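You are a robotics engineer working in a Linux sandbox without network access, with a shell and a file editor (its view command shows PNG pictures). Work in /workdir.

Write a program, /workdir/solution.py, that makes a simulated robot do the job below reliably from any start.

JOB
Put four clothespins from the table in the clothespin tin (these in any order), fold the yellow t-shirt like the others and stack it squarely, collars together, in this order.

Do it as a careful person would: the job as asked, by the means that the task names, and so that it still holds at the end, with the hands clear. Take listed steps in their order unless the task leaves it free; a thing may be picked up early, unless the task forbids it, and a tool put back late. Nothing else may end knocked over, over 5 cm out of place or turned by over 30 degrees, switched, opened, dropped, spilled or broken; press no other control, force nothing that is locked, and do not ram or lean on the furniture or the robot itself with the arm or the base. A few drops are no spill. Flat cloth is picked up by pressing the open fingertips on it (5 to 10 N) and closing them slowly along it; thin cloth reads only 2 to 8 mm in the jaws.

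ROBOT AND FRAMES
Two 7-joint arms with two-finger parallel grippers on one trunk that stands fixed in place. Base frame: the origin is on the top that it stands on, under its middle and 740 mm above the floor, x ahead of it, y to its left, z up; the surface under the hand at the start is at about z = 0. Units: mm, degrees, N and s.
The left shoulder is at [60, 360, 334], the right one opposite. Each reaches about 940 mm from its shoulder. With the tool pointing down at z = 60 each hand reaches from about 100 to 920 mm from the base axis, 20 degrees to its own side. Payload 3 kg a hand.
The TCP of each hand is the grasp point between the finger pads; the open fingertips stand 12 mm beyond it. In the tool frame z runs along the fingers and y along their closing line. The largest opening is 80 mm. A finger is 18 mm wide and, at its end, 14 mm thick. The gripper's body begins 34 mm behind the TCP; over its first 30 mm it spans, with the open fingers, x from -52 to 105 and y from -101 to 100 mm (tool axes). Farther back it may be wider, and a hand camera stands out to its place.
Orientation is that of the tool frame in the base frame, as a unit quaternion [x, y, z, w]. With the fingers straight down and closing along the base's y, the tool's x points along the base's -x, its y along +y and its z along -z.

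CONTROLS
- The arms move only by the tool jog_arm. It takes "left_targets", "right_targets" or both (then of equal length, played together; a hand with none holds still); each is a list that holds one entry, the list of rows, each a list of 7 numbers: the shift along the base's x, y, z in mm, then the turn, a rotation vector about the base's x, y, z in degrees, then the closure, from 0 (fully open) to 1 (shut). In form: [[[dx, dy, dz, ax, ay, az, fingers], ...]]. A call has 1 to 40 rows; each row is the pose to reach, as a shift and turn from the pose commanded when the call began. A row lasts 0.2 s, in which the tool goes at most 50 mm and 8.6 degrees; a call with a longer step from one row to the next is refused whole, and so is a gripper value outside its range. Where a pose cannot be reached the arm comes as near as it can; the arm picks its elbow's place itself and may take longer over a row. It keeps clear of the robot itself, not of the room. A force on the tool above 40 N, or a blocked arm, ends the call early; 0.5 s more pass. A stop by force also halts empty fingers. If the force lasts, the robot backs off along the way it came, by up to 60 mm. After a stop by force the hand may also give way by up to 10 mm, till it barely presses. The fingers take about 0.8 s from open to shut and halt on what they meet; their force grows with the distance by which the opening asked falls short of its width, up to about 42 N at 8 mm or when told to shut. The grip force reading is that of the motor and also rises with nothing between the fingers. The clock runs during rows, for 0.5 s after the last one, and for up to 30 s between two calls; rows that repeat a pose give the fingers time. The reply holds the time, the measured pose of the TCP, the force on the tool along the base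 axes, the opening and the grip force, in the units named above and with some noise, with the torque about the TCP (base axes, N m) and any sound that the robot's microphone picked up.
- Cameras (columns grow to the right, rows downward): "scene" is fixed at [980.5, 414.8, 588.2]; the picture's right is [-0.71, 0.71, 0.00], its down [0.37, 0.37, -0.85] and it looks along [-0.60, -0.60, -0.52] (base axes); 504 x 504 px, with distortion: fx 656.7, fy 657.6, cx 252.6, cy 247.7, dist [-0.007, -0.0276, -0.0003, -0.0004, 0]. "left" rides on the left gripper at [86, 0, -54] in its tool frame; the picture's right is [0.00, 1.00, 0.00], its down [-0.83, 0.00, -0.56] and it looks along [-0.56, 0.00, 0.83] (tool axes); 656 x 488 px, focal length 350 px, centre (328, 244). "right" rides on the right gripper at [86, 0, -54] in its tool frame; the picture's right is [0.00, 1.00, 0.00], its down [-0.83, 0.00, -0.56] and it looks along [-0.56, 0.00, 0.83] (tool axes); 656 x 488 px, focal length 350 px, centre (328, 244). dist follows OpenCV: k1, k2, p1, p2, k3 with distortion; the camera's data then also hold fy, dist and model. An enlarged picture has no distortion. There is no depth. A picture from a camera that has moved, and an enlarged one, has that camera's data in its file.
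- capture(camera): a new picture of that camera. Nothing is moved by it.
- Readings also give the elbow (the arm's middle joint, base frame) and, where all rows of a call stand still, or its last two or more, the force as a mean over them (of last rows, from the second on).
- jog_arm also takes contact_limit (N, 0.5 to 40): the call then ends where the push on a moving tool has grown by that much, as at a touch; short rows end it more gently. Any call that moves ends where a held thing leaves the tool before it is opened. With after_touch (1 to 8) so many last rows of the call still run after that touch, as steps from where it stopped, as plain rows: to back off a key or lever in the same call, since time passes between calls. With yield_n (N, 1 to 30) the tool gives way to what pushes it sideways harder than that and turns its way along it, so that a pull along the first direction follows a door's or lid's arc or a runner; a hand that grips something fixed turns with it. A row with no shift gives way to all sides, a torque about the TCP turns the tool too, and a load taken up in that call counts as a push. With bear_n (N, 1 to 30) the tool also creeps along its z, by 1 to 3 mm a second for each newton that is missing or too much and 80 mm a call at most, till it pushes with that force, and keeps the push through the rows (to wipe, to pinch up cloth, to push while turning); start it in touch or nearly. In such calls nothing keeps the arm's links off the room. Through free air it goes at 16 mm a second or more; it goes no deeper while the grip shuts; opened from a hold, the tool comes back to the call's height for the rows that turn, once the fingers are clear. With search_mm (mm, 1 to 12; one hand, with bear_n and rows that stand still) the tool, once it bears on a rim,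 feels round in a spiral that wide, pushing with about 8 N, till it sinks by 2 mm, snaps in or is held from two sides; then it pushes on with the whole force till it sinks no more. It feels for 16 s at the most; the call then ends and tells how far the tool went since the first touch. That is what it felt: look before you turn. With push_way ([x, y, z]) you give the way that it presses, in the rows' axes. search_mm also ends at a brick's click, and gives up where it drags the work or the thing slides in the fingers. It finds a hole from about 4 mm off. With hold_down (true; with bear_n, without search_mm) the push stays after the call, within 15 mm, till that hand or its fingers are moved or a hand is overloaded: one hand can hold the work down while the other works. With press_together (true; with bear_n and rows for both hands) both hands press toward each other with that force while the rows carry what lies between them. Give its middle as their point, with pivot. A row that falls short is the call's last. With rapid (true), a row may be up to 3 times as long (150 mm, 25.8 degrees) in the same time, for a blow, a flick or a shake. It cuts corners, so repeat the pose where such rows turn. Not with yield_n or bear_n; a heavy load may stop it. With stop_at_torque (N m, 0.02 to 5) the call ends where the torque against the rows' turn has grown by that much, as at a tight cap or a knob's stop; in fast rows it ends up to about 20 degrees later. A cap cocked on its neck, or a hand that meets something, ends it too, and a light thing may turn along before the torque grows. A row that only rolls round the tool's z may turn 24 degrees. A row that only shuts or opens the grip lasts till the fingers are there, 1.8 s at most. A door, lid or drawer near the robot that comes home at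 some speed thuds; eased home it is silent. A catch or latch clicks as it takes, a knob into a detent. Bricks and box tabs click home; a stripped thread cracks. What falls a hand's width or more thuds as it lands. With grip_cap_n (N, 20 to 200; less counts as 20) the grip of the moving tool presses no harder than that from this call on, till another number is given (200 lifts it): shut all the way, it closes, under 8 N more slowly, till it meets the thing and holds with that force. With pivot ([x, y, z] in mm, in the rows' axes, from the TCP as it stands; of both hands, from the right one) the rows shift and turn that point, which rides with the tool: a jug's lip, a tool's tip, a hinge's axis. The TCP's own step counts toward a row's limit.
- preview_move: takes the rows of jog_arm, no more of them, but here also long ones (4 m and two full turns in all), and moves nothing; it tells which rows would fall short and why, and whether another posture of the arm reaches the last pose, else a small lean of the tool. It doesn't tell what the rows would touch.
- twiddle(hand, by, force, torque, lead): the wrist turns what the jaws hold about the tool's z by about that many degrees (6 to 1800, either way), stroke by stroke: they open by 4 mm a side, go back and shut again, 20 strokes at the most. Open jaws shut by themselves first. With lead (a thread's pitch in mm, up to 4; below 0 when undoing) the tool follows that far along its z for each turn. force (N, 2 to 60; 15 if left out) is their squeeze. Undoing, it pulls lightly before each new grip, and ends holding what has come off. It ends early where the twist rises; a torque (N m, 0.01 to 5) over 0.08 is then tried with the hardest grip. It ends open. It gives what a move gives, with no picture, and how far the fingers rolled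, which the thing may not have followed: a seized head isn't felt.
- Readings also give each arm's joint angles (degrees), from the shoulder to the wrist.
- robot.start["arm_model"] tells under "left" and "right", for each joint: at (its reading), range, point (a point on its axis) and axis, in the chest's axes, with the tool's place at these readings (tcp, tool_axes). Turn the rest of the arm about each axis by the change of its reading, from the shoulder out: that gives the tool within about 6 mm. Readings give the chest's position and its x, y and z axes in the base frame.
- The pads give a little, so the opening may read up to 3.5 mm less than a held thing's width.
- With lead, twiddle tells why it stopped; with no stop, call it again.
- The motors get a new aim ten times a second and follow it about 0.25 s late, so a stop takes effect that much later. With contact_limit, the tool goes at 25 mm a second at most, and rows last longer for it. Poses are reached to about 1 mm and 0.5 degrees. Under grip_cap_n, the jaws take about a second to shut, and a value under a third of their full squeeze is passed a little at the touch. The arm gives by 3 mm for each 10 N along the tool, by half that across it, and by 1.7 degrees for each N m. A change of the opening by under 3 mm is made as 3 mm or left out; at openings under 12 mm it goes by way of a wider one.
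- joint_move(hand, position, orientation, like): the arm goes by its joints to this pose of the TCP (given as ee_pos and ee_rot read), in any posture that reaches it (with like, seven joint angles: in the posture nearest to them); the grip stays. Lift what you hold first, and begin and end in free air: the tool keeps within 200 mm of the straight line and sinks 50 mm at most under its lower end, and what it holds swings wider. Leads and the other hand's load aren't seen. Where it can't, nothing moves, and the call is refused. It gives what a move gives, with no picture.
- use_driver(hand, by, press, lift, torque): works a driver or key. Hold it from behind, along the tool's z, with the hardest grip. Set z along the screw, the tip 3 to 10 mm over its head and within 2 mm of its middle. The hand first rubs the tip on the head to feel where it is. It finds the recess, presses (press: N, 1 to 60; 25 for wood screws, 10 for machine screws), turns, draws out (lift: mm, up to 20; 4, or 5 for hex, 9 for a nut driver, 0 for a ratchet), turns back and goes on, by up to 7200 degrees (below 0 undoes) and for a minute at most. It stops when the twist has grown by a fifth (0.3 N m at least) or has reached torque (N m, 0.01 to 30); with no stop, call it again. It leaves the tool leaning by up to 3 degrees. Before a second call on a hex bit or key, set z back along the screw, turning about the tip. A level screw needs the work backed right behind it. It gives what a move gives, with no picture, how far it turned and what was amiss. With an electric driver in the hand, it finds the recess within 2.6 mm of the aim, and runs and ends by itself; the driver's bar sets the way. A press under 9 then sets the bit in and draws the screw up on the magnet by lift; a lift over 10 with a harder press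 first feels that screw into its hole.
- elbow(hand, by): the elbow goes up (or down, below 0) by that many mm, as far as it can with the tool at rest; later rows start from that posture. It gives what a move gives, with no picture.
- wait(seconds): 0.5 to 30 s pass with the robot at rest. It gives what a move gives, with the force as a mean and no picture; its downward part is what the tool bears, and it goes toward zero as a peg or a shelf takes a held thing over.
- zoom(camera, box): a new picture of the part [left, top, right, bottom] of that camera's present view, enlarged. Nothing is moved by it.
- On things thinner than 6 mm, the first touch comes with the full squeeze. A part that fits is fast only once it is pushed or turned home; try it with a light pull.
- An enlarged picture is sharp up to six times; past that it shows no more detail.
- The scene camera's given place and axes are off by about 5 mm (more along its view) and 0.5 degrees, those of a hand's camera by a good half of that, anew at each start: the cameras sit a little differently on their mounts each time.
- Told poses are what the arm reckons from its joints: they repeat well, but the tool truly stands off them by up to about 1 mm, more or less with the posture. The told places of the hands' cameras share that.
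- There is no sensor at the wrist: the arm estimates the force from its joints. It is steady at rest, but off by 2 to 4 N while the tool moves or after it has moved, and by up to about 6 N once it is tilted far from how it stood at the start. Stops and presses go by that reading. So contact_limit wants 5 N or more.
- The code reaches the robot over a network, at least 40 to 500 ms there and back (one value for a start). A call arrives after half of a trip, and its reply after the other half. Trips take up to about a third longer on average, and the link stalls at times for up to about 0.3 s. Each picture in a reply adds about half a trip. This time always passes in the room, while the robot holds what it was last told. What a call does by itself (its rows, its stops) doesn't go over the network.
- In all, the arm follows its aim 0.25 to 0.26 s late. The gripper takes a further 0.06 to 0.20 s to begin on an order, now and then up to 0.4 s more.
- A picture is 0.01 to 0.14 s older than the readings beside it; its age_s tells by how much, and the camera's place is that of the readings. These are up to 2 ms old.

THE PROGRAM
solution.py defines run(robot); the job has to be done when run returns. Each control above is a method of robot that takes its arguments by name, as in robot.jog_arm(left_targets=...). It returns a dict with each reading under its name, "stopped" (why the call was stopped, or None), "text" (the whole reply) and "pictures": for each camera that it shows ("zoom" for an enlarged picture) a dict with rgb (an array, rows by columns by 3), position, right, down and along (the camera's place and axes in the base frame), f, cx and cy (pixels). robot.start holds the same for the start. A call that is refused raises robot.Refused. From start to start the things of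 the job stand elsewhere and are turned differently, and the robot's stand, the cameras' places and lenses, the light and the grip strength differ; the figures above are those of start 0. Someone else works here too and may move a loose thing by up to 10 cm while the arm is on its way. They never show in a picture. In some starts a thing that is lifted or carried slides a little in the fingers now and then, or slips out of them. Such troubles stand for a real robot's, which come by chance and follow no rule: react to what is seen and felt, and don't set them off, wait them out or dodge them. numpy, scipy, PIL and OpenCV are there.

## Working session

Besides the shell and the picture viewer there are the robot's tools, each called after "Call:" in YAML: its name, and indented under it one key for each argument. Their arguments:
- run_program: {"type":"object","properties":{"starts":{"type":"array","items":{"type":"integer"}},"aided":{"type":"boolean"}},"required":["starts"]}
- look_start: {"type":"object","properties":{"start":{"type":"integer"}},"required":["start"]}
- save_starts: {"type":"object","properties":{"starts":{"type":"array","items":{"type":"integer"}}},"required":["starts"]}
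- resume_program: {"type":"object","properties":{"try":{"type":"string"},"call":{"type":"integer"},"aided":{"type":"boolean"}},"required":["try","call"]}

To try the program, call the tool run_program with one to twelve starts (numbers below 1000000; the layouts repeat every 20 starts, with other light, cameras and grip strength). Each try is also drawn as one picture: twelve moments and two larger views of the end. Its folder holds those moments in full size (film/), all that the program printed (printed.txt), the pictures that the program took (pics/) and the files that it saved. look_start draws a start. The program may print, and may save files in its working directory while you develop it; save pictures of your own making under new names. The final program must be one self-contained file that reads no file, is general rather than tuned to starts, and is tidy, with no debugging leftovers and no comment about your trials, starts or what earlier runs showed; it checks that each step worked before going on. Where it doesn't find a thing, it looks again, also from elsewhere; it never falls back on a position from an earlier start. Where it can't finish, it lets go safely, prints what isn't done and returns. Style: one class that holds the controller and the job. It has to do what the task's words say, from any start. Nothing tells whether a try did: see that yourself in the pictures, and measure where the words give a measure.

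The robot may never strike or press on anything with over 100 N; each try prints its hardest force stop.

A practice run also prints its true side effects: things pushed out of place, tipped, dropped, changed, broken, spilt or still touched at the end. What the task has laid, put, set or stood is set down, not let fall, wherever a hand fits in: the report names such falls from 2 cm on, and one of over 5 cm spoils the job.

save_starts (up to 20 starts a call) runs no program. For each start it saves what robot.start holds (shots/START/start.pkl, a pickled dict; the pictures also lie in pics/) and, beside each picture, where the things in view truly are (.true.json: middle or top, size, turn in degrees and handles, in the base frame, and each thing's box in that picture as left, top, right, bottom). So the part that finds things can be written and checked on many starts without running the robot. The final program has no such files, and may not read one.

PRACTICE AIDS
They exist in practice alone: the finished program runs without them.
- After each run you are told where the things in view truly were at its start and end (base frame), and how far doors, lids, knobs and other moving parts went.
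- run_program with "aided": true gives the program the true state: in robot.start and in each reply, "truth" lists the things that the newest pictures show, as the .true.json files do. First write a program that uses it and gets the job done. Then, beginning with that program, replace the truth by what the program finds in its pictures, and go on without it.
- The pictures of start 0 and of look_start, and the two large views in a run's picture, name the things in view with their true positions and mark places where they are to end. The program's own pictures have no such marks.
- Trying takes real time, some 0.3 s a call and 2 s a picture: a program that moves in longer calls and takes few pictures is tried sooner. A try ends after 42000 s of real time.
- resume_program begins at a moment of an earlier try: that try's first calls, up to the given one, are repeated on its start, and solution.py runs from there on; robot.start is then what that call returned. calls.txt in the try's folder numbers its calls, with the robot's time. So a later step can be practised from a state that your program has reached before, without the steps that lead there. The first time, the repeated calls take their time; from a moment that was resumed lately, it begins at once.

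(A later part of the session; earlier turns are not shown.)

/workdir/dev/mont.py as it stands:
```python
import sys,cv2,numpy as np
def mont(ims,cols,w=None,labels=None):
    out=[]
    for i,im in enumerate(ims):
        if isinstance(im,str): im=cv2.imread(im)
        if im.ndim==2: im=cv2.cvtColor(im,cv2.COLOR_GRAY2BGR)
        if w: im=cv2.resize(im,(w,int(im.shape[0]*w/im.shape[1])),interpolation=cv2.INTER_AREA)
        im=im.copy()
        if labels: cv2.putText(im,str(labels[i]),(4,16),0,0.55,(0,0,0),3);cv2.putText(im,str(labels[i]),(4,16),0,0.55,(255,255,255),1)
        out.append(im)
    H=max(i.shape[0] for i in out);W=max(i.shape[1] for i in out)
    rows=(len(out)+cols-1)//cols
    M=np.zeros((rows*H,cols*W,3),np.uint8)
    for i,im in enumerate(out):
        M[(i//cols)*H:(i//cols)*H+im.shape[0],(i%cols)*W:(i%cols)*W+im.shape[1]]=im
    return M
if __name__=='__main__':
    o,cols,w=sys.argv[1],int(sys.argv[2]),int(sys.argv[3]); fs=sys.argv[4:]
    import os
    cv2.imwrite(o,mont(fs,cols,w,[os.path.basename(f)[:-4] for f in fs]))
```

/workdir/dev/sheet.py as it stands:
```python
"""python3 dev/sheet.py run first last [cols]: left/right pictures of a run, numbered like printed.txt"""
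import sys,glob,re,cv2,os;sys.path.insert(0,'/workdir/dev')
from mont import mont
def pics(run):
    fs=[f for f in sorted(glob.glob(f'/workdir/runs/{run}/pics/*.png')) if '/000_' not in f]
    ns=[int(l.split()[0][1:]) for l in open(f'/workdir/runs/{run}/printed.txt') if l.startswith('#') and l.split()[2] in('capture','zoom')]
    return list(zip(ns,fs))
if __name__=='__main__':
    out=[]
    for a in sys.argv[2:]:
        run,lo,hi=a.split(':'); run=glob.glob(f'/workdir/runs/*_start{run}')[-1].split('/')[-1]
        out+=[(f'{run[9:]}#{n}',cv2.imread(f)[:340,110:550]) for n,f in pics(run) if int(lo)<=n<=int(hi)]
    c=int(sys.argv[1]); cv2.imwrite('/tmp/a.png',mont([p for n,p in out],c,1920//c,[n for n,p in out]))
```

View /tmp/a.png

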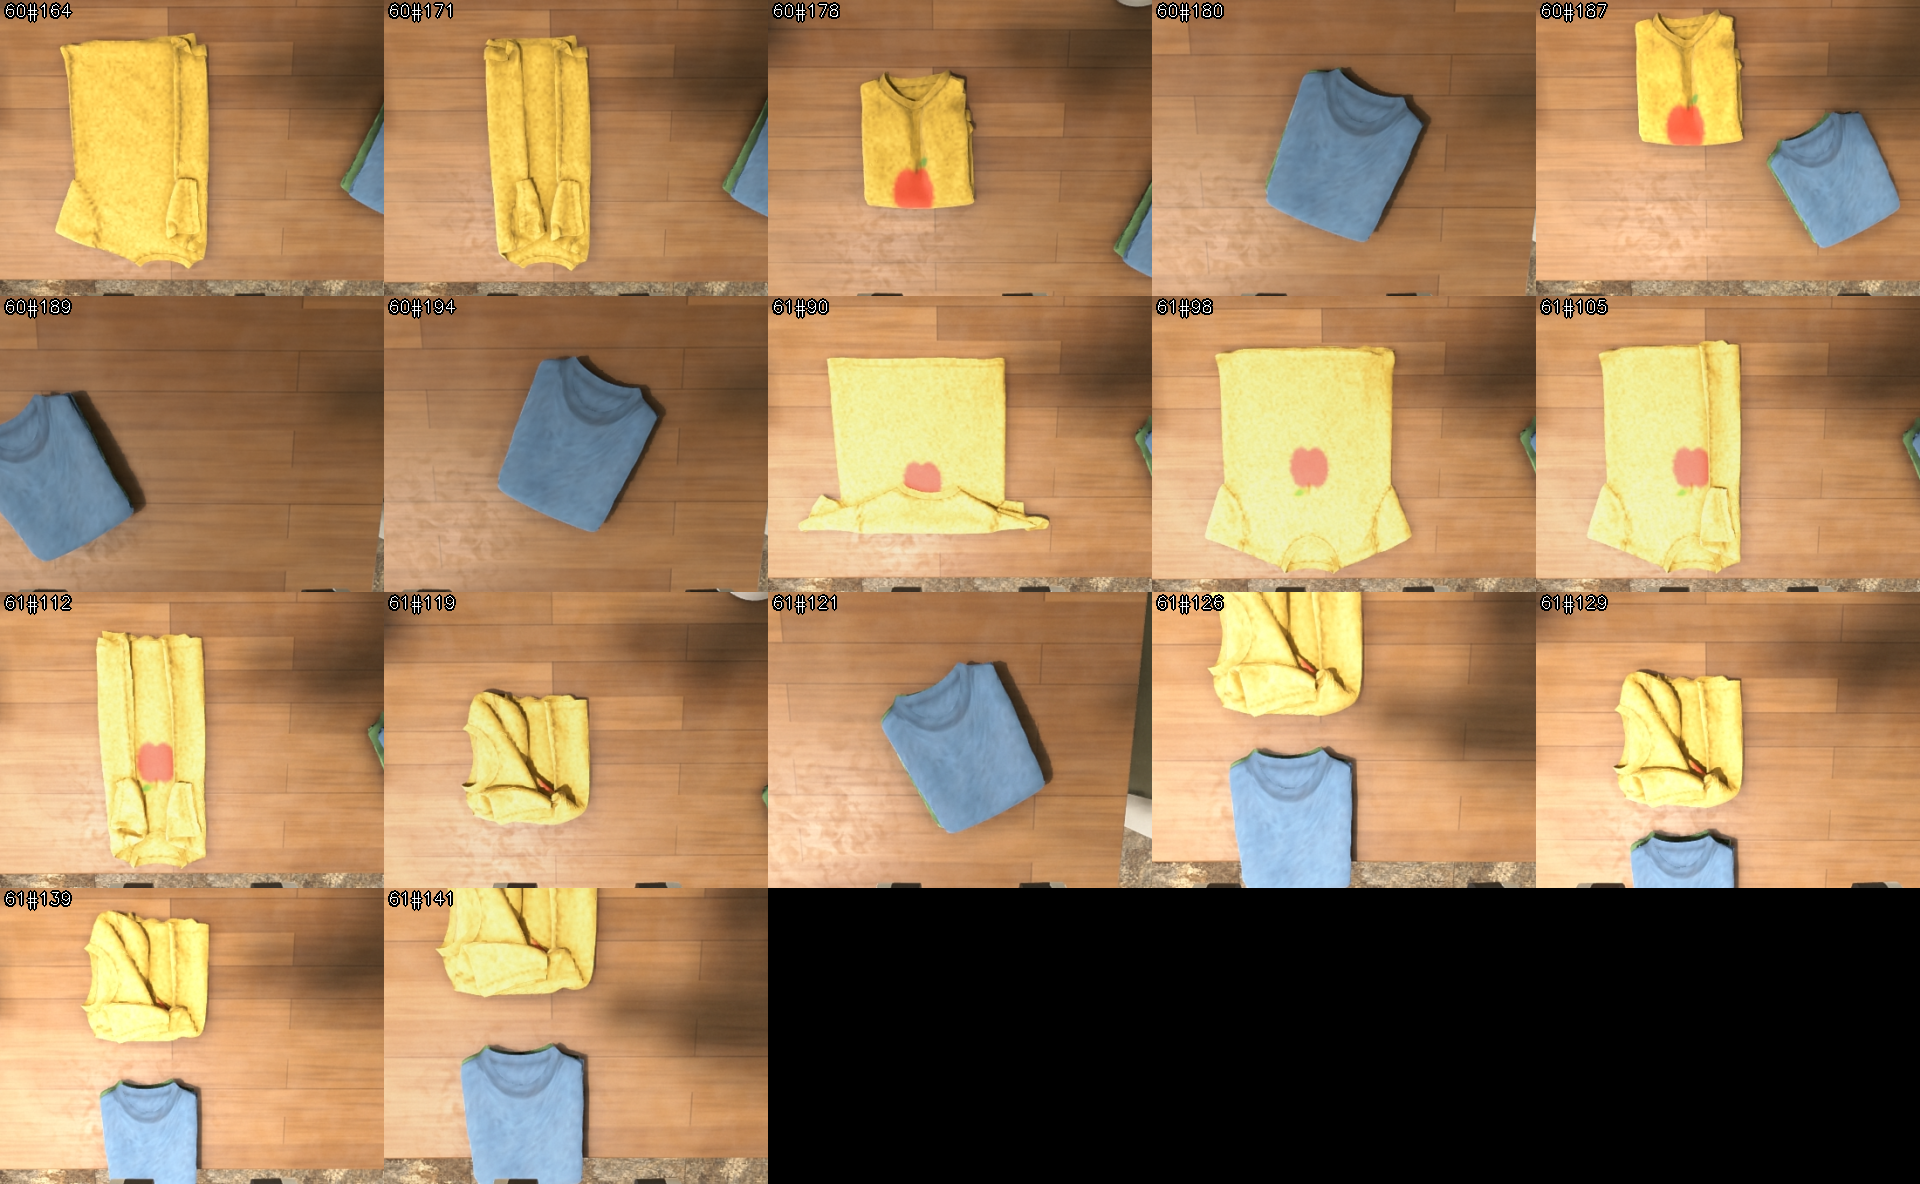

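```bash
cd /workdir; rm -f /tmp/a.png; python3 dev/sheet.py 5 64:95:126 64:180:228 67:125:195; for k in 60 61 64 69 67 72; do echo "== $k"; grep "bear_n\|fold_over\|slide_on" runs/012_start$k/printed.txt | sed -E 's/ j\[[^]]*\]//g; s/stops so far.*//; s/real[0-9]+ //; s/jog_arm//' | cut -c1-170; done
```

```text
== 60
#62 pinch  t=106.6 6r {'bear_n': 7} L[495. 250.  16.] w4.3 F[-1. -2.  8.]  
#66 pinch  t=121.5 6r {'bear_n': 7} R[559. -63.  17.] w5.3 F[-0.  0.  7.]  
#71 pinch  t=137.7 6r {'bear_n': 7} L[589. 112.  14.] w3.0 F[1. 1. 8.]  
#76 pinch  t=153.6 6r {'bear_n': 7} R[ 538. -189.   15.] w3.6 F[-0. -1.  7.]  
#86 pinch  t=184.3 6r {'bear_n': 7} L[515.   8.  18.] w4.0 F[2. 0. 7.] R[ 674. -258.   15.] w4.3 F[1. 0. 7.]  
#95 pinch  t=213.8 6r {'bear_n': 7} L[316. 165.  15.] w3.0 F[ 2. -2.  7.] R[ 330. -110.   15.] w3.6 F[-1.  1.  5.]  
#105 pinch  t=251.5 6r {'bear_n': 7} L[ 689. -108.   14.] w4.3 F[-0. -2.  8.] R[338.  67.  15.] w4.0 F[-1. -2.  7.]  
#114 pinch  t=292.8 6r {'bear_n': 7} L[456. 151.  15.] w2.3 F[ 1. -1.  7.] R[594. -88.  14.] w3.3 F[-0.  0.  7.]  
#123 pinch  t=326.6 6r {'bear_n': 7} L[616.  22.  14.] w4.6 F[-1. -1.  7.] R[346.  59.  16.] w3.3 F[ 1. -1.  9.]  
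#132 pinch  t=359.3 6r {'bear_n': 7} L[589. 175.  14.] w2.6 F[-1.  0.  7.] R[671. -85.  14.] w2.3 F[-2. -1.  7.]  
#143 pinch  t=410.4 6r {'bear_n': 7} L[619.  39.  14.] w3.6 F[1. 1. 7.] R[345.  74.  16.] w4.6 F[0. 1. 8.]  
#151 pinch  t=447.5 6r {'bear_n': 7} L[304. 144.  15.] w4.0 F[1. 1. 7.] R[ 301. -138.   14.] w4.3 F[0. 1. 7.]  
#159 pinch  t=472.1 6r {'bear_n': 7} L[621. 173.  17.] w4.0 F[1. 1. 6.] R[307. 143.  16.] w3.0 F[0. 1. 7.]  
#160 fold_over  t=474.3 8r  L[623.  50.  26.] w4.0 F[2. 0. 6.] R[308.  53.  23.] w3.0 F[ 1.  0. -0.]  
#166 pinch  t=489.3 6r {'bear_n': 7} L[ 312. -135.   16.] w3.0 F[-0. -3.  5.] R[ 618. -163.   17.] w4.0 F[ 2. -3.  8.]  
#167 fold_over  t=491.6 8r  L[310. -32.  25.] w3.0 F[ 1. -0.  3.] R[614.  -9.  23.] w3.6 F[ 0. -1.  1.]  
#173 pinch  t=505.9 6r {'bear_n': 7} L[660.  90.  25.] w1.7 F[2. 0. 3.] R[657. -56.  24.] w1.7 F[1. 1. 1.]  
#174 fold_over  t=510.7 21r  L[263.  82.  33.] w1.7 F[-1. -1.  3.] R[272. -63.  34.] w1.7 F[0. 0. 2.]  
#202 pinch  t=580.0 6r {'bear_n': 7} L[416.  80.  21.] w2.3 F[-1. -0.  7.]  
#206 pinch  t=597.5 6r {'bear_n': 7} R[616. -26.  15.] w4.0 F[0. 0. 8.]  
#211 pinch  t=616.9 6r {'bear_n': 7} L[518. 134.  17.] w5.0 F[-2. -1.  7.]  
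#216 pinch  t=638.7 6r {'bear_n': 7} R[ 558. -108.   16.] w8.2 F[-2. -0.  7.]  
#221 pinch  t=657.4 6r {'bear_n': 7} L[567. 134.  14.] w4.0 F[-2. -0.  7.]  
#231 pinch  t=690.6 6r {'bear_n': 7} L[681. 225.  14.] w4.6 F[1. 1. 8.] R[486.   0.  16.] w3.3 F[-1. -0.  6.]  
== 61
#62 pinch  t=119.0 6r {'bear_n': 7} L[452. 249.  19.] w4.0 F[ 1. -0.  6.]  
#66 pinch  t=133.1 6r {'bear_n': 7} R[565. -77.  16.] w2.1 F[-2.  2. 10.]  
#71 pinch  t=152.0 6r {'bear_n': 7} L[600. 152.  16.] w3.4 F[-1.  1.  8.]  
#81 pinch  t=189.7 6r {'bear_n': 7} L[671. 236.  16.] w4.4 F[-1.  0.  7.] R[413. -90.  16.] w3.8 F[3. 1. 7.]  
#92 pinch  t=224.9 6r {'bear_n': 7} L[332. 131.  15.] w3.4 F[-1. -2.  7.] R[ 333. -146.   15.] w3.4 F[1. 4. 7.]  
#100 pinch  t=250.7 6r {'bear_n': 7} L[632. 170.  17.] w3.6 F[-0.  4.  8.] R[312. 139.  15.] w2.9 F[-2.  5.  5.]  
#101 fold_over  t=253.3 8r  L[633.  28.  24.] w3.4 F[-1.  1.  2.] R[314.  32.  23.] w2.7 F[-1.  3.  1.]  
#107 pinch  t=268.6 6r {'bear_n': 7} L[ 318. -138.   16.] w3.1 F[-2. -3.  8.] R[ 625. -169.   17.] w3.4 F[-1. -0.  6.]  
#108 fold_over  t=271.0 8r  L[317. -53.  23.] w3.1 F[-2.  2.  1.] R[622. -28.  23.] w1.9 F[-0.  2.  4.]  
#114 pinch  t=286.8 6r {'bear_n': 7} L[673.  76.  20.] w0.4 F[-1.  1.  3.] R[674. -71.  21.] w2.1 F[2. 3. 2.]  
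#115 fold_over  t=291.9 21r  L[273.  69.  34.] w0.4 F[-2. -0.  0.] R[278. -77.  33.] w2.1 F[0. 1. 1.]  
#131 pinch  t=336.4 6r {'bear_n': 7} L[471.  60.  26.] w3.8 F[0. 2. 3.] R[469. -87.  28.] w0.0 F[2. 4. 3.]  
#134 pinch  t=342.4 6r {'bear_n': 7} L[458.  59.  27.] w4.0 F[0. 1. 2.] R[457. -87.  28.] w0.0 F[2. 3. 2.]  
== 64
#66 pinch  t=126.4 6r {'bear_n': 7} L[476. 251.  16.] w4.0 F[ 2. -1.  7.]  
#70 pinch  t=149.0 6r {'bear_n': 7} R[622. -81.  15.] w3.8 F[-2. -1.  7.]  
#75 pinch  t=171.6 6r {'bear_n': 7} L[593. 172.  14.] w3.1 F[-0.  0.  7.]  
#85 pinch  t=206.8 6r {'bear_n': 7} L[410. 114.  16.] w4.0 F[-0.  0.  6.] R[ 685. -236.   15.] w3.8 F[ 2. -2.  7.]  
#95 pinch  t=239.8 6r {'bear_n': 7} L[332. 149.  14.] w4.2 F[0. 0. 7.] R[ 365. -129.   15.] w3.6 F[ 1. -4. 11.]  
#103 pinch  t=264.8 6r {'bear_n': 7} L[636. 169.  16.] w4.2 F[0. 2. 7.] R[312. 140.  15.] w3.1 F[ 0. -1.  6.]  
#104 fold_over  t=267.2 8r  L[635.  28.  24.] w3.4 F[-0.  1.  2.] R[312.  41.  23.] w3.1 F[-2. -2.  3.]  
#110 pinch  t=282.0 6r {'bear_n': 7} L[ 313. -132.   15.] w4.0 F[ 0. -2.  4.] R[ 636. -158.   16.] w4.0 F[-2. -4.  6.]  
#111 fold_over  t=284.4 8r  L[312. -40.  24.] w4.0 F[0. 0. 2.] R[635. -33.  24.] w4.0 F[-0. -2.  3.]  
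#117 pinch  t=299.3 6r {'bear_n': 7} L[677.  77.  20.] w1.9 F[1. 1. 3.] R[687. -69.  22.] w0.0 F[-0. -2.  1.]  
#120 pinch  t=304.9 6r {'bear_n': 7} L[664.  77.  22.] w1.9 F[2. 1. 1.] R[675. -69.  24.] w0.0 F[-0. -2.  1.]  
#134 pinch  t=334.9 6r {'bear_n': 7} L[527.  78.  18.] w3.1 F[ 1. -1.  7.]  
#138 pinch  t=349.8 6r {'bear_n': 7} R[490.  50.  16.] w5.2 F[-2. -3.  8.]  
#143 pinch  t=369.9 6r {'bear_n': 7} L[537. 136.  14.] w3.4 F[-0.  0.  6.]  
#148 pinch  t=386.1 6r {'bear_n': 7} R[ 491. -193.   15.] w4.0 F[-1. -4.  9.]  
#158 pinch  t=415.4 6r {'bear_n': 7} L[668. 253.  15.] w4.0 F[-0.  0.  7.] R[ 434. -110.   16.] w3.4 F[-0. -2.  5.]  
#168 pinch  t=445.5 6r {'bear_n': 7} L[346. 126.  14.] w2.9 F[-1.  0.  8.] R[ 333. -147.   15.] w2.3 F[-2. -2.  5.]  
#177 pinch  t=472.0 6r {'bear_n': 7} L[626. 191.  16.] w3.8 F[1. 2. 7.] R[308. 147.  15.] w2.5 F[-2. -3.  6.]  
#178 fold_over  t=474.4 8r  L[631.  42.  23.] w3.6 F[0. 0. 0.] R[311.  48.  24.] w2.5 F[-0. -1.  1.]  
#184 pinch  t=489.4 6r {'bear_n': 7} L[ 319. -136.   14.] w2.5 F[ 0. -1.  6.] R[ 635. -159.   16.] w4.2 F[ 0. -3.  6.]  
#185 fold_over  t=492.0 8r  L[315. -30.  24.] w2.5 F[-1.  1.  0.] R[628.  -2.  23.] w4.2 F[-2. -3.  1.]  
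#191 pinch  t=506.7 6r {'bear_n': 7} L[673.  97.  20.] w2.1 F[2. 0. 4.] R[677. -50.  22.] w0.0 F[ 1. -4.  2.]  
#194 pinch  t=512.2 6r {'bear_n': 7} L[660.  96.  20.] w1.9 F[1. 1. 3.] R[665. -50.  24.] w1.9 F[-1. -1.  2.]  
#195 fold_over  t=516.6 18r  L[286.  82.  34.] w1.9 F[1. 1. 2.] R[292. -63.  35.] w1.9 F[-1. -1.  0.]  
#211 pinch  t=556.8 6r {'bear_n': 7} L[453.  86.  26.] w5.0 F[2. 0. 3.] R[455. -59.  27.] w3.8 F[-1. -2.  2.]  
#212 slide_on_pile  t=561.2 16r  L[743. 100.  68.] w4.8 F[-0.  0.  1.] R[753. -46.  69.] w3.1 F[-1. -3.  2.]  
#223 pinch  t=587.1 6r {'bear_n': 7} L[690.  18.  58.] w2.1 F[-0.  0.  8.]  
== 69
#62 pinch  t=114.4 6r {'bear_n': 7} L[489. 254.  16.] w4.2 F[-2.  2.  8.]  
#66 pinch  t=127.3 6r {'bear_n': 7} R[ 523. -168.   15.] w3.5 F[-2. -0.  8.]  
#71 pinch  t=144.9 6r {'bear_n': 7} L[544. 184.  17.] w4.0 F[-2. -1.  6.]  
#82 pinch  t=177.7 6r {'bear_n': 7} L[691. 249.  15.] w4.0 F[-2. -2.  7.] R[451. -59.  16.] w3.5 F[ 1. -1.  7.]  
#92 pinch  t=215.2 6r {'bear_n': 7} L[332. 121.  15.] w3.8 F[ 0. -1.  7.] R[ 323. -155.   15.] w2.5 F[ 2. -2.  7.]  
#100 pinch  t=241.4 6r {'bear_n': 7} L[621. 193.  16.] w3.8 F[-3.  2.  7.] R[295. 144.  15.] w1.5 F[1. 1. 2.]  
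#101 fold_over  t=243.8 8r  L[625.  38.  23.] w3.5 F[-2. -0.  2.] R[298.  50.  26.] w0.0 F[2. 1. 1.]  
#115 pinch  t=277.9 6r {'bear_n': 7} L[318. 138.  15.] w2.5 F[-2.  2.  7.] R[ 303. -135.   15.] w3.2 F[-0. -1.  7.]  
#124 pinch  t=311.3 6r {'bear_n': 7} L[615. 177.  15.] w4.8 F[-0.  2.  8.] R[310. 138.  15.] w2.2 F[1. 0. 4.]  
#125 fold_over  t=314.5 8r  L[611.   3.  23.] w4.5 F[ 0. -0.  3.] R[308.  36.  24.] w2.2 F[-1. -1.  4.]  
#131 pinch  t=334.8 6r {'bear_n': 7} L[ 306. -140.   15.] w2.8 F[ 1. -0.  4.] R[ 622. -180.   17.] w3.0 F[ 0. -2.  6.]  
#132 fold_over  t=337.2 8r  L[307. -44.  24.] w2.8 F[-1. -0.  2.] R[625. -31.  25.] w3.0 F[-2. -2.  3.]  
#138 pinch  t=353.1 6r {'bear_n': 7} L[676.  66.  22.] w0.0 F[-0. -1.  1.] R[677. -80.  24.] w0.0 F[ 2. -0.  2.]  
#141 pinch  t=358.7 6r {'bear_n': 7} L[665.  66.  24.] w2.0 F[-2. -1.  1.] R[665. -80.  25.] w1.8 F[ 1. -0.  2.]  
#142 fold_over  t=363.1 18r  L[296.  73.  33.] w2.0 F[0. 0. 1.] R[291. -74.  33.] w1.8 F[-1. -2.  3.]  
== 67
#62 pinch  t=105.3 6r {'bear_n': 7} L[488. 248.  16.] w4.1 F[2. 0. 6.]  
#66 pinch  t=118.5 6r {'bear_n': 7} R[583. -63.  17.] w6.4 F[-3. -1.  6.]  
#71 pinch  t=139.6 6r {'bear_n': 7} L[550. 142.  14.] w3.2 F[ 0. -1.  7.]  
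#76 pinch  t=161.6 6r {'bear_n': 7} R[ 604. -175.   16.] w4.6 F[-0. -0.  7.]  
#87 pinch  t=187.6 6r {'bear_n': 7} L[406.  86.  16.] w3.8 F[-3.  2. 20.] R[ 676. -250.   15.] w4.6 F[1. 0. 6.]  
#96 pinch  t=215.6 6r {'bear_n': 7} L[354. 145.  15.] w4.6 F[-0.  0.  4.] R[ 338. -130.   15.] w2.9 F[-1. -1.  5.]  
#104 pinch  t=249.2 6r {'bear_n': 7} L[300. 138.  14.] w4.3 F[-3.  7. 26.] R[ 299. -135.   15.] w3.8 F[ 0. -3.  9.]  
#114 pinch  t=273.1 6r {'bear_n': 7} L[282. 133.  14.] w4.6 F[ 0. -1.  3.] R[ 293. -140.   15.] w3.8 F[0. 1. 2.]  
#125 pinch  t=311.6 6r {'bear_n': 7} L[613.  18.  15.] w4.9 F[-1.  1.  7.] R[337.  69.  15.] w4.9 F[ 2. -3.  5.]  
#133 pinch  t=335.1 6r {'bear_n': 7} L[587. 195.  16.] w4.1 F[-0.  2.  6.] R[275. 139.  15.] w3.5 F[-0.  1.  5.]  
#134 fold_over  t=337.3 8r  L[591.  40.  24.] w4.1 F[0. 1. 1.] R[276.  57.  24.] w3.2 F[-0. -0.  2.]  
#140 pinch  t=351.8 6r {'bear_n': 7} L[ 284. -138.   15.] w2.9 F[-0. -3.  6.] R[ 603. -142.   17.] w3.8 F[-1. -3.  6.]  
#141 fold_over  t=354.1 8r  L[280. -14.  22.] w2.6 F[-1.  0.  0.] R[596.  -4.  22.] w3.8 F[-0. -2. -0.]  
#147 pinch  t=368.4 6r {'bear_n': 7} L[647.  98.  24.] w1.4 F[ 0. -0.  0.] R[642. -49.  23.] w2.3 F[ 1. -0. -1.]  
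#148 fold_over  t=374.0 23r  L[234.  83.  34.] w1.4 F[-1. -1. -2.] R[249. -62.  33.] w2.3 F[-1. -2.  0.]  
#164 pinch  t=414.8 6r {'bear_n': 7} L[411.  80.  24.] w7.2 F[3. 0. 6.] R[412. -66.  26.] w7.0 F[3. 1. 3.]  
#165 slide_on_pile  t=418.6 16r  L[700. 104.  68.] w7.0 F[-1.  1.  2.] R[710. -42.  70.] w6.7 F[-2. -2.  3.]  
#176 pinch  t=441.4 6r {'bear_n': 7} L[688. -29.  63.] w7.2 F[-2. -0.  7.]  
== 72
#62 pinch  t=118.8 6r {'bear_n': 7} L[450. 251.  18.] w4.0 F[ 2. -2.  7.]  
#66 pinch  t=137.4 6r {'bear_n': 7} R[555. -61.  18.] w3.3 F[1. 2. 7.]  
#71 pinch  t=155.9 6r {'bear_n': 7} L[565. 140.  14.] w3.3 F[ 0. -1.  8.]  
#76 pinch  t=179.8 6r {'bear_n': 7} R[ 606. -146.   15.] w2.6 F[0. 1. 7.]  
#86 pinch  t=218.8 6r {'bear_n': 7} L[676. 237.  16.] w5.0 F[-2. -1.  7.] R[441. -38.  16.] w3.6 F[ 0. -0.  7.]  
#98 pinch  t=252.0 6r {'bear_n': 7} L[620. 172.  14.] w5.3 F[ 2. -2.  8.]  
#102 pinch  t=268.5 6r {'bear_n': 7} R[591. -96.  15.] w5.0 F[-1.  1.  8.]  
#107 pinch  t=290.5 6r {'bear_n': 7} L[560. 102.  16.] w3.6 F[ 0. -1.  5.]  
#112 pinch  t=310.1 6r {'bear_n': 7} R[ 573. -134.   15.] w2.3 F[ 1. -0.  8.]  
#122 pinch  t=352.8 6r {'bear_n': 7} L[667. 223.  17.] w2.3 F[ 0. -3.  7.] R[421. -37.  16.] w3.6 F[ 2. -1.  6.]  
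#132 pinch  t=392.0 6r {'bear_n': 7} L[340. 155.  15.] w4.0 F[ 2. -1.  2.] R[ 341. -125.   15.] w2.3 F[ 1. -0.  3.]  
#141 pinch  t=428.0 6r {'bear_n': 7} L[612.  23.  13.] w3.0 F[-0. -3.  7.] R[350.  72.  16.] w3.3 F[0. 0. 7.]  
#152 pinch  t=473.5 6r {'bear_n': 7} L[648. 126.  14.] w2.6 F[ 0. -2.  7.] R[ 598. -125.   16.] w1.7 F[-0.  2.  8.]  
#164 pinch  t=505.4 6r {'bear_n': 7} L[473. 184.  21.] w5.0 F[1. 1. 5.]  
#168 pinch  t=524.6 6r {'bear_n': 7} R[592. -74.  18.] w4.0 F[-0.  1.  6.]  
#173 pinch  t=546.1 6r {'bear_n': 7} L[604.  82.  14.] w4.3 F[ 1. -2.  7.]  
#178 pinch  t=568.5 6r {'bear_n': 7} R[616. -88.  16.] w4.3 F[-1.  1.  6.]  
#183 pinch  t=584.8 6r {'bear_n': 7} L[543.  96.  18.] w3.6 F[ 1. -2.  7.]  
#195 pinch  t=612.6 6r {'bear_n': 7} L[547. 108.  16.] w4.0 F[0. 0. 7.]  
#199 pinch  t=628.0 6r {'bear_n': 7} R[ 532. -128.   14.] w4.0 F[0. 2. 8.]  
#204 pinch  t=650.9 6r {'bear_n': 7} L[520. 164.  15.] w4.3 F[0. 1. 8.]  
#213 pinch  t=683.7 6r {'bear_n': 7} L[676. 242.  14.] w4.3 F[1. 1. 6.] R[415. -85.  16.] w4.0 F[-0.  1.  7.]  
#223 pinch  t=720.0 6r {'bear_n': 7} L[343. 137.  14.] w4.0 F[-1.  1. 17.] R[ 328. -140.   15.] w4.0 F[1. 1. 8.]  
```

View /tmp/a.png

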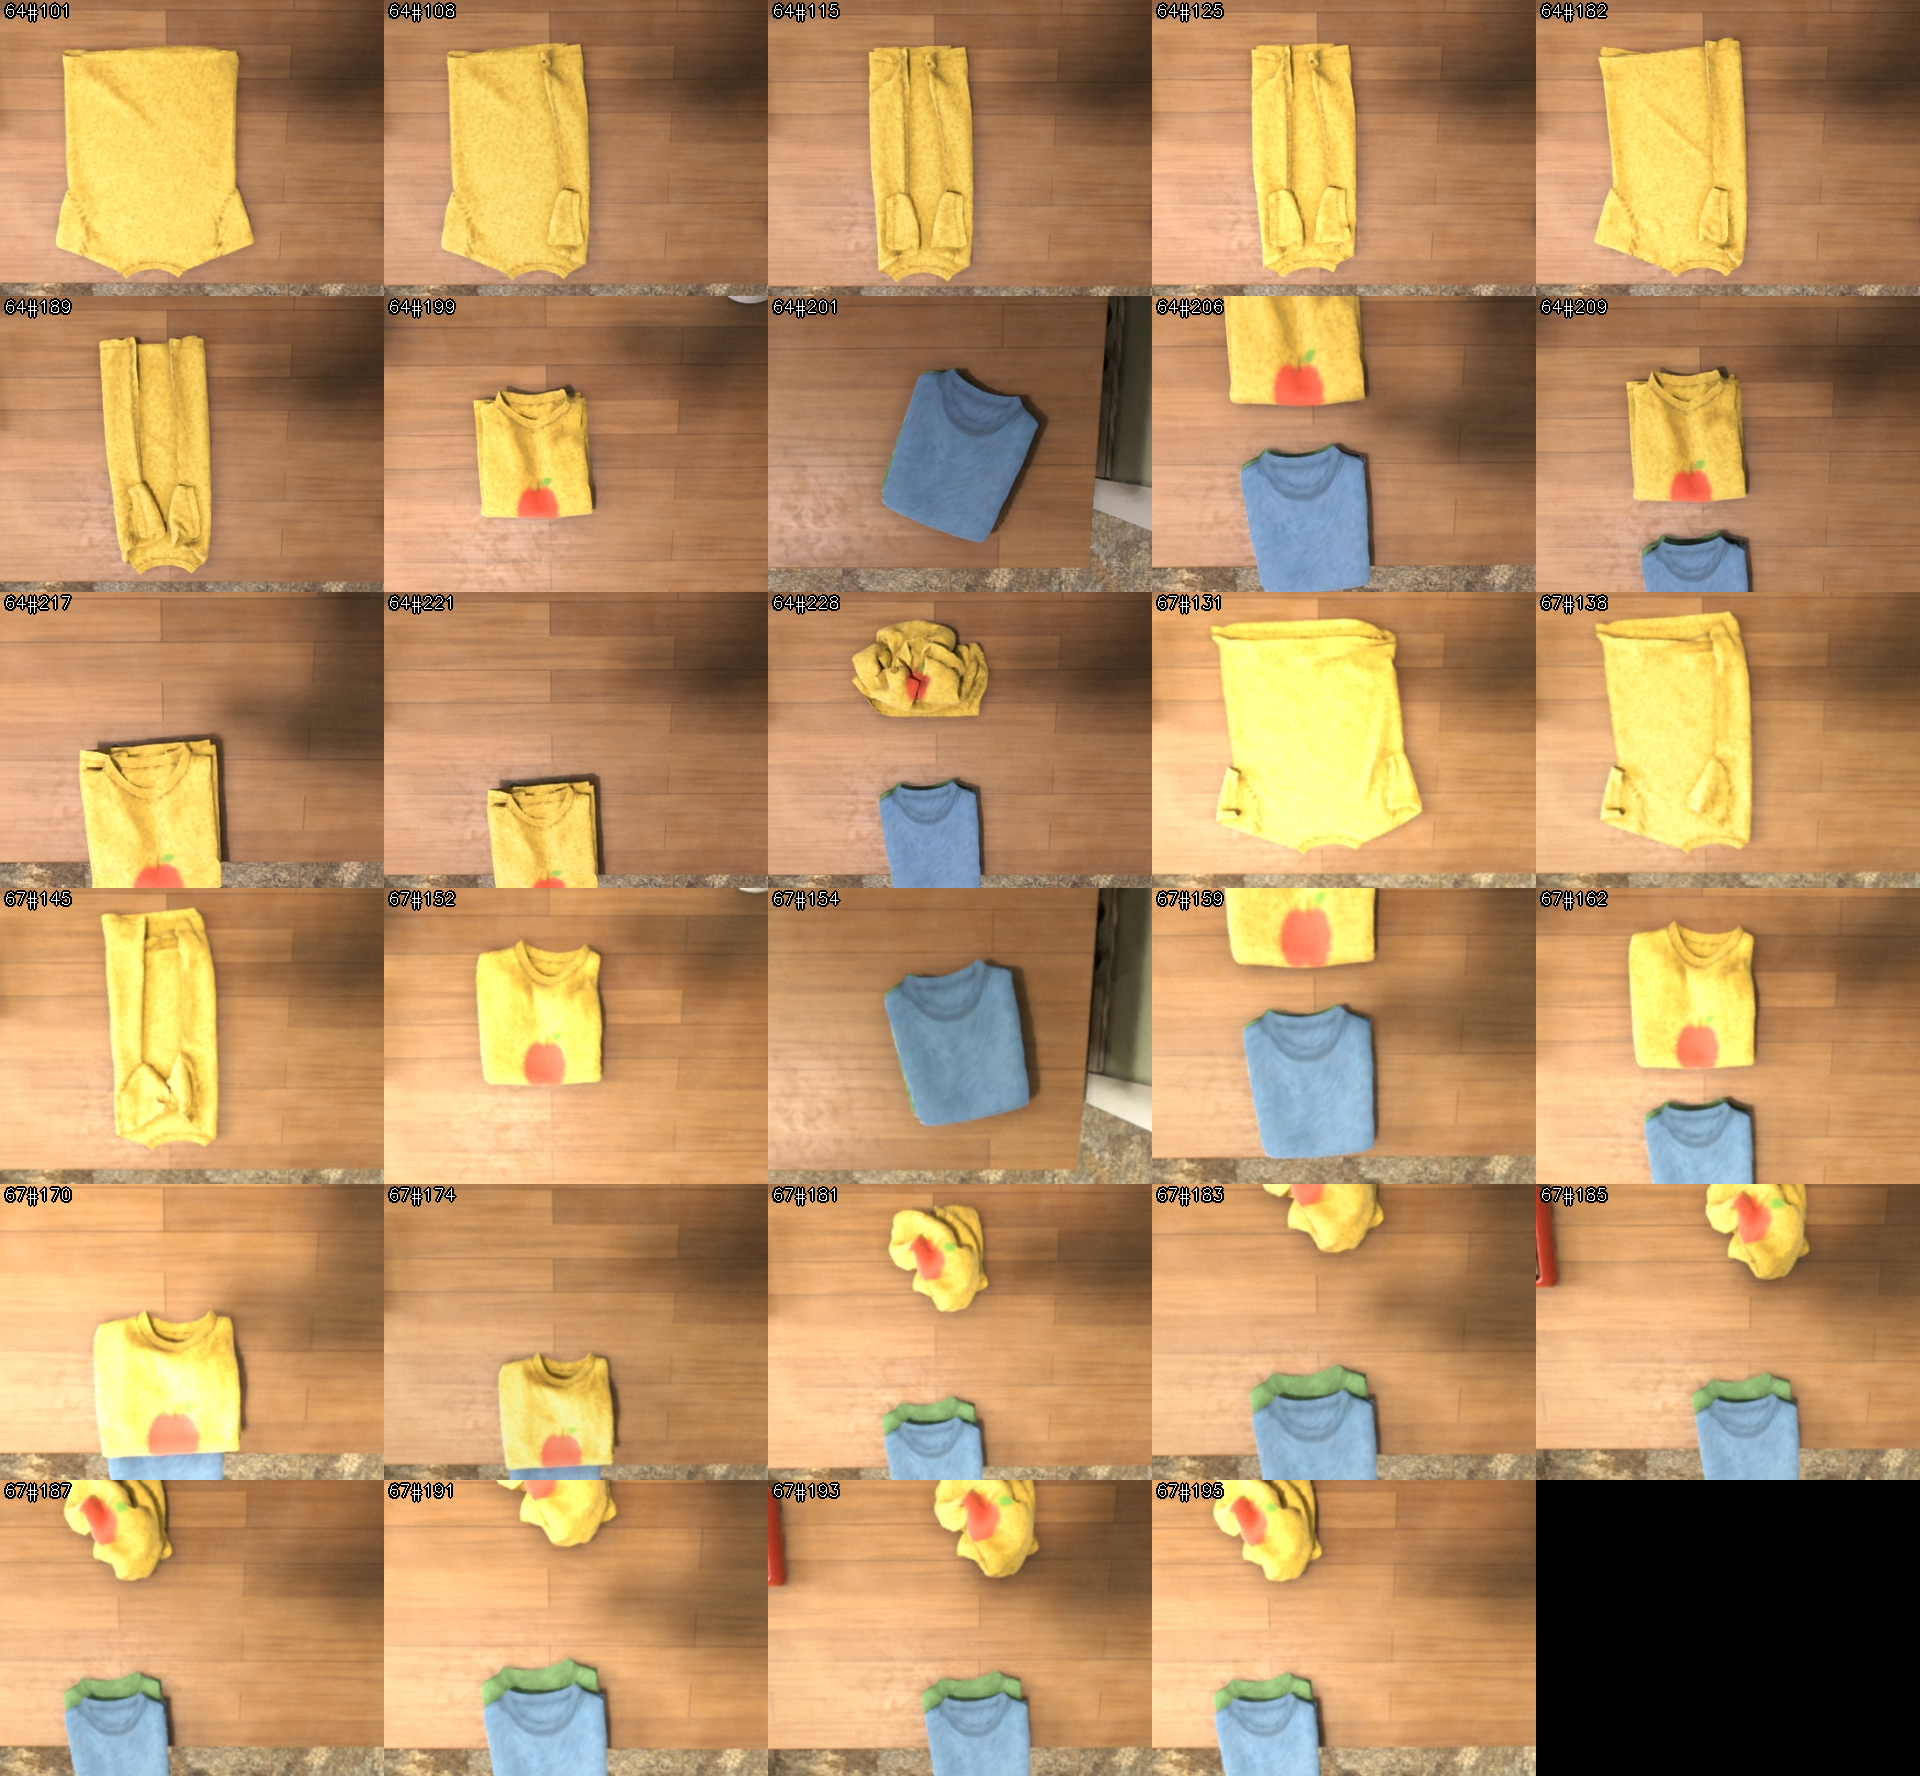

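```bash
cd /workdir; grep "^#\(86\|87\|88\|103\|104\|105\|106\|107\|113\|114\|115\|163\|164\|165\|166\) " runs/012_start67/printed.txt | sed -E 's/stops so far.*//; s/real[0-9]+ //; s/jog_arm//' | cut -c1-330; echo; grep "^#\(99\|100\|101\|102\) " runs/012_start69/printed.txt | sed -E 's/stops so far.*//; s/real[0-9]+ //; s/jog_arm//' | cut -c1-330;  echo; grep "^#\(15[0-9]\) " runs/012_start72/printed.txt | sed -E 's/stops so far.*//; s/real[0-9]+ //; s/jog_arm//' | cut -c1-330; ls runs/012_start67/film; rm -f /tmp/a.png; python3 dev/sheet.py 6 60:70:160 72:76:166 69:95:147
```

```text
#86 pinch  t=183.7 14r  L[404.  88.  19.] w33.6 F[-0.  0. -0.] j[ 30.  26.   6. 152.  -6.  -8. -11.] R[ 674. -250.   20.] w34.2 F[-1. -1.  1.] j[   6.   42.    4.  108.   -6.   31. -115.]  
#87 pinch  t=187.6 6r {'bear_n': 7} L[406.  86.  16.] w3.8 F[-3.  2. 20.] j[ 30.  27.   6. 151.  -6.  -9. -11.] R[ 676. -250.   15.] w4.6 F[1. 0. 6.] j[   6.   42.    4.  107.   -6.   30. -115.]  
#88 hang  t=190.2 10r  L[449. 216. 367.] w3.8 F[-0.  0. -2.] j[ 11. -25.   8. 139.   3.  66. -73.] R[ 448. -217.  366.] w4.6 F[ 0. -1. -1.] j[ 10. -25.   9. 139.   4.  66. -73.]  
#103 pinch  t=240.2 18r  L[300. 137.  20.] w34.5 F[-1. -1. -0.] j[ 32.  18.   0. 162. -44.   0. -14.] R[ 299. -135.   20.] w36.8 F[-2. -1. -0.] j[ 35.  17.  -1. 163. -38.  -0. -18.]  
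#104 pinch  t=249.2 6r {'bear_n': 7} L[300. 138.  14.] w4.3 F[-3.  7. 26.] j[ 36.  19.  -4. 162. -46.  -1. -12.] R[ 299. -135.   15.] w3.8 F[ 0. -3.  9.] j[ 37.  19.  -4. 162. -39.  -2. -16.]  
#105 hang  t=249.8 11r  L[300. 138.  15.] w4.3 F[-0.  0.  2.] j[ 36.  19.  -4. 162. -46.  -2. -12.] R[ 300. -135.   15.] w3.8 F[-1. -3.  8.] j[ 37.  19.  -4. 162. -39.  -2. -16.] stopped in row 1 (left hand): the force on the tool passed its limit at 47 N (the readings are from after the stop); the commanded pose is now the meas
#106 let_go  t=250.8 2r  L[300. 138.  14.] w4.3 F[-1.  1.  3.] j[ 34.  19.  -2. 162. -45.  -1. -13.] R[ 299. -136.   15.] w3.8 F[-2. -1.  4.] j[ 37.  19.  -4. 162. -39.  -2. -16.]  
#107 let_go  t=251.7 1r {'contact_limit': 12} L[301. 137.  22.] w4.3 F[-2.  2. -1.] j[ 30.  17.   2. 162. -44.   1. -15.] R[ 299. -135.   21.] w3.8 F[ 0. -0. -1.] j[ 32.  17.   2. 163. -38.   1. -18.]  
#113 pinch  t=265.0 19r  L[282. 132.  19.] w36.5 F[1. 1. 0.] j[ 23.  18.   8. 161. -62.   3.   5.] R[ 293. -140.   20.] w36.8 F[-1. -2.  0.] j[ 33.  17.  -1. 163. -45.  -0. -15.]  
#114 pinch  t=273.1 6r {'bear_n': 7} L[282. 133.  14.] w4.6 F[ 0. -1.  3.] j[ 26.  20.   5. 160. -66.   2.   8.] R[ 293. -140.   15.] w3.8 F[0. 1. 2.] j[ 37.  18.  -4. 163. -46.  -2. -13.]  
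#115 hang  t=277.0 10r  L[449. 136. 428.] w4.6 F[ 0. -0. -0.] j[ -9. -24.  33. 125.  13.  76. -71.] R[ 450. -137.  428.] w3.8 F[-1. -2. -2.] j[  7. -21.  19. 126.   8.  75. -67.]  
#163 pinch  t=413.1 18r  L[424.  81.  34.] w34.2 F[ 0. -0. -1.] j[  8.  26.  24. 142. -35.  17. -26.] R[426. -65.  33.] w34.2 F[-2. -2.  1.] j[ 30.  24.   7. 141. -11.  16. -44.]  
#164 pinch  t=414.8 6r {'bear_n': 7} L[411.  80.  24.] w7.2 F[3. 0. 6.] j[ 11.  26.  21. 143. -38.  15. -22.] R[412. -66.  26.] w7.0 F[3. 1. 3.] j[ 31.  24.   6. 143. -12.  13. -42.]  
#165 slide_on_pile  t=418.6 16r  L[700. 104.  68.] w7.0 F[-1.  1.  2.] j[  1.  48.  24.  91. -25.  46. -51.] R[710. -42.  70.] w6.7 F[-2. -2.  3.] j[ 20.  51.   8.  82.  -9.  48. -63.]  
#166 release  t=421.1 4r  L[700. 103. 153.] w34.2 F[ 2. -2. -1.] j[ -4.  41.  31.  92. -25.  54. -50.] R[711. -41. 153.] w33.9 F[-0.  0.  0.] j[ 19.  43.  10.  82.  -8.  56. -64.]  

#99 pinch  t=239.4 20r  L[619. 206.  20.] w27.5 F[-1.  0. -1.] j[  7.  37.   8. 118. -11.  26.  25.] R[294. 156.  20.] w30.5 F[-1. -0.  4.] j[ 40.  39.  23. 120. -32.  28.  85.]  
#100 pinch  t=241.4 6r {'bear_n': 7} L[621. 193.  16.] w3.8 F[-3.  2.  7.] j[  8.  38.   8. 117. -11.  25.  26.] R[295. 144.  15.] w1.5 F[1. 1. 2.] j[ 39.  38.  23. 122. -32.  26.  85.]  
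#101 fold_over  t=243.8 8r  L[625.  38.  23.] w3.5 F[-2. -0.  2.] j[ 22.  45.   8. 101. -11.  35.  38.] R[298.  50.  26.] w0.0 F[2. 1. 1.] j[ 33.  28.  22. 138. -33.  18.  82.]  
#102 let_go  t=245.1 2r  L[620.  38.  23.] w3.5 F[-0. -1.  2.] j[ 21.  44.   9. 103. -11.  34.  38.] R[294.  50.  26.] w0.0 F[ 0. -1.  1.] j[ 34.  28.  21. 139. -34.  18.  83.]  

#150 overview capture 
#151 pinch  t=460.9 18r  L[646. 126.  20.] w34.0 F[ 1. -1. -0.] j[  5.  44.  17. 106. -21.  33. -66.] R[ 597. -125.   20.] w34.3 F[1. 1. 3.] j[ 16.  37.   7. 117. -10.  26. -49.]  
#152 pinch  t=473.5 6r {'bear_n': 7} L[648. 126.  14.] w2.6 F[ 0. -2.  7.] j[  5.  45.  16. 105. -21.  33. -66.] R[ 598. -125.   16.] w1.7 F[-0.  2.  8.] j[ 16.  38.   7. 117. -10.  26. -49.]  
#153 hang  t=476.2 10r  L[448. 129. 396.] w2.6 F[-0. -1. -1.] j[  1. -21.  26. 129.  10.  70. -68.] R[ 449. -128.  397.] w0.0 F[ 1. -0.  1.] j[ 15. -20.  14. 129.   5.  70. -63.]  
#154 let_go  t=478.6 8r  L[448. 128.  90.] w2.6 F[ 1. -1. -2.] j[  3.  14.  25. 146. -15.  22. -48.] R[ 449. -128.   90.] w0.0 F[0. 0. 2.] j[ 15.  13.  14. 146.  -9.  22. -53.]  
#155 let_go  t=482.1 2r {'contact_limit': 12} L[449. 129.  36.] w2.6 F[ 2. -0.  6.] j[ 10.  23.  17. 144. -25.  16. -42.] R[ 449. -128.   33.] w0.0 F[0. 1. 2.] j[ 19.  23.   9. 144. -15.  14. -48.] stopped in row 2 (left hand): the force on the tool changed by as much as was asked; the commanded pose now lies on the row's line, 
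#156 let_go  t=483.7 2r  L[449. 129.  40.] w23.4 F[ 0. -1.  2.] j[  9.  23.  17. 144. -24.  16. -42.] R[ 450. -128.   36.] w24.1 F[-0. -0.  1.] j[ 18.  22.  10. 144. -15.  14. -48.]  
#157 let_go  t=485.1 3r  L[449. 129. 129.] w23.8 F[ 2. -2. -2.] j[  0.   7.  30. 147.  -7.  27. -54.] R[ 448. -129.  131.] w24.1 F[0. 0. 1.] j[ 13.   6.  18. 146.  -4.  28. -56.]  
#158 withdraw  t=487.5 7r  L[481. 381. 270.] w23.8 F[ 1. -2. -2.] j[-15. -17.  12. 147.   4.  50. -66.] R[ 480. -380.  269.] w24.1 F[-0.  2.  1.] j[ -4. -17.   1. 147.   0.  50. -63.]  
#159 overview  t=490.0 9r  L[536.  69. 505.] w23.8 F[-1. -2. -1.] j[  2.  20.  33.  68.   3. 115.  36.]  
00_0s.png
01_24s.png
02_49s.png
03_69s.png
04_92s.png
05_121s.png
06_162s.png
07_208s.png
08_273s.png
09_325s.png
10_403s.png
11_492s.png
```

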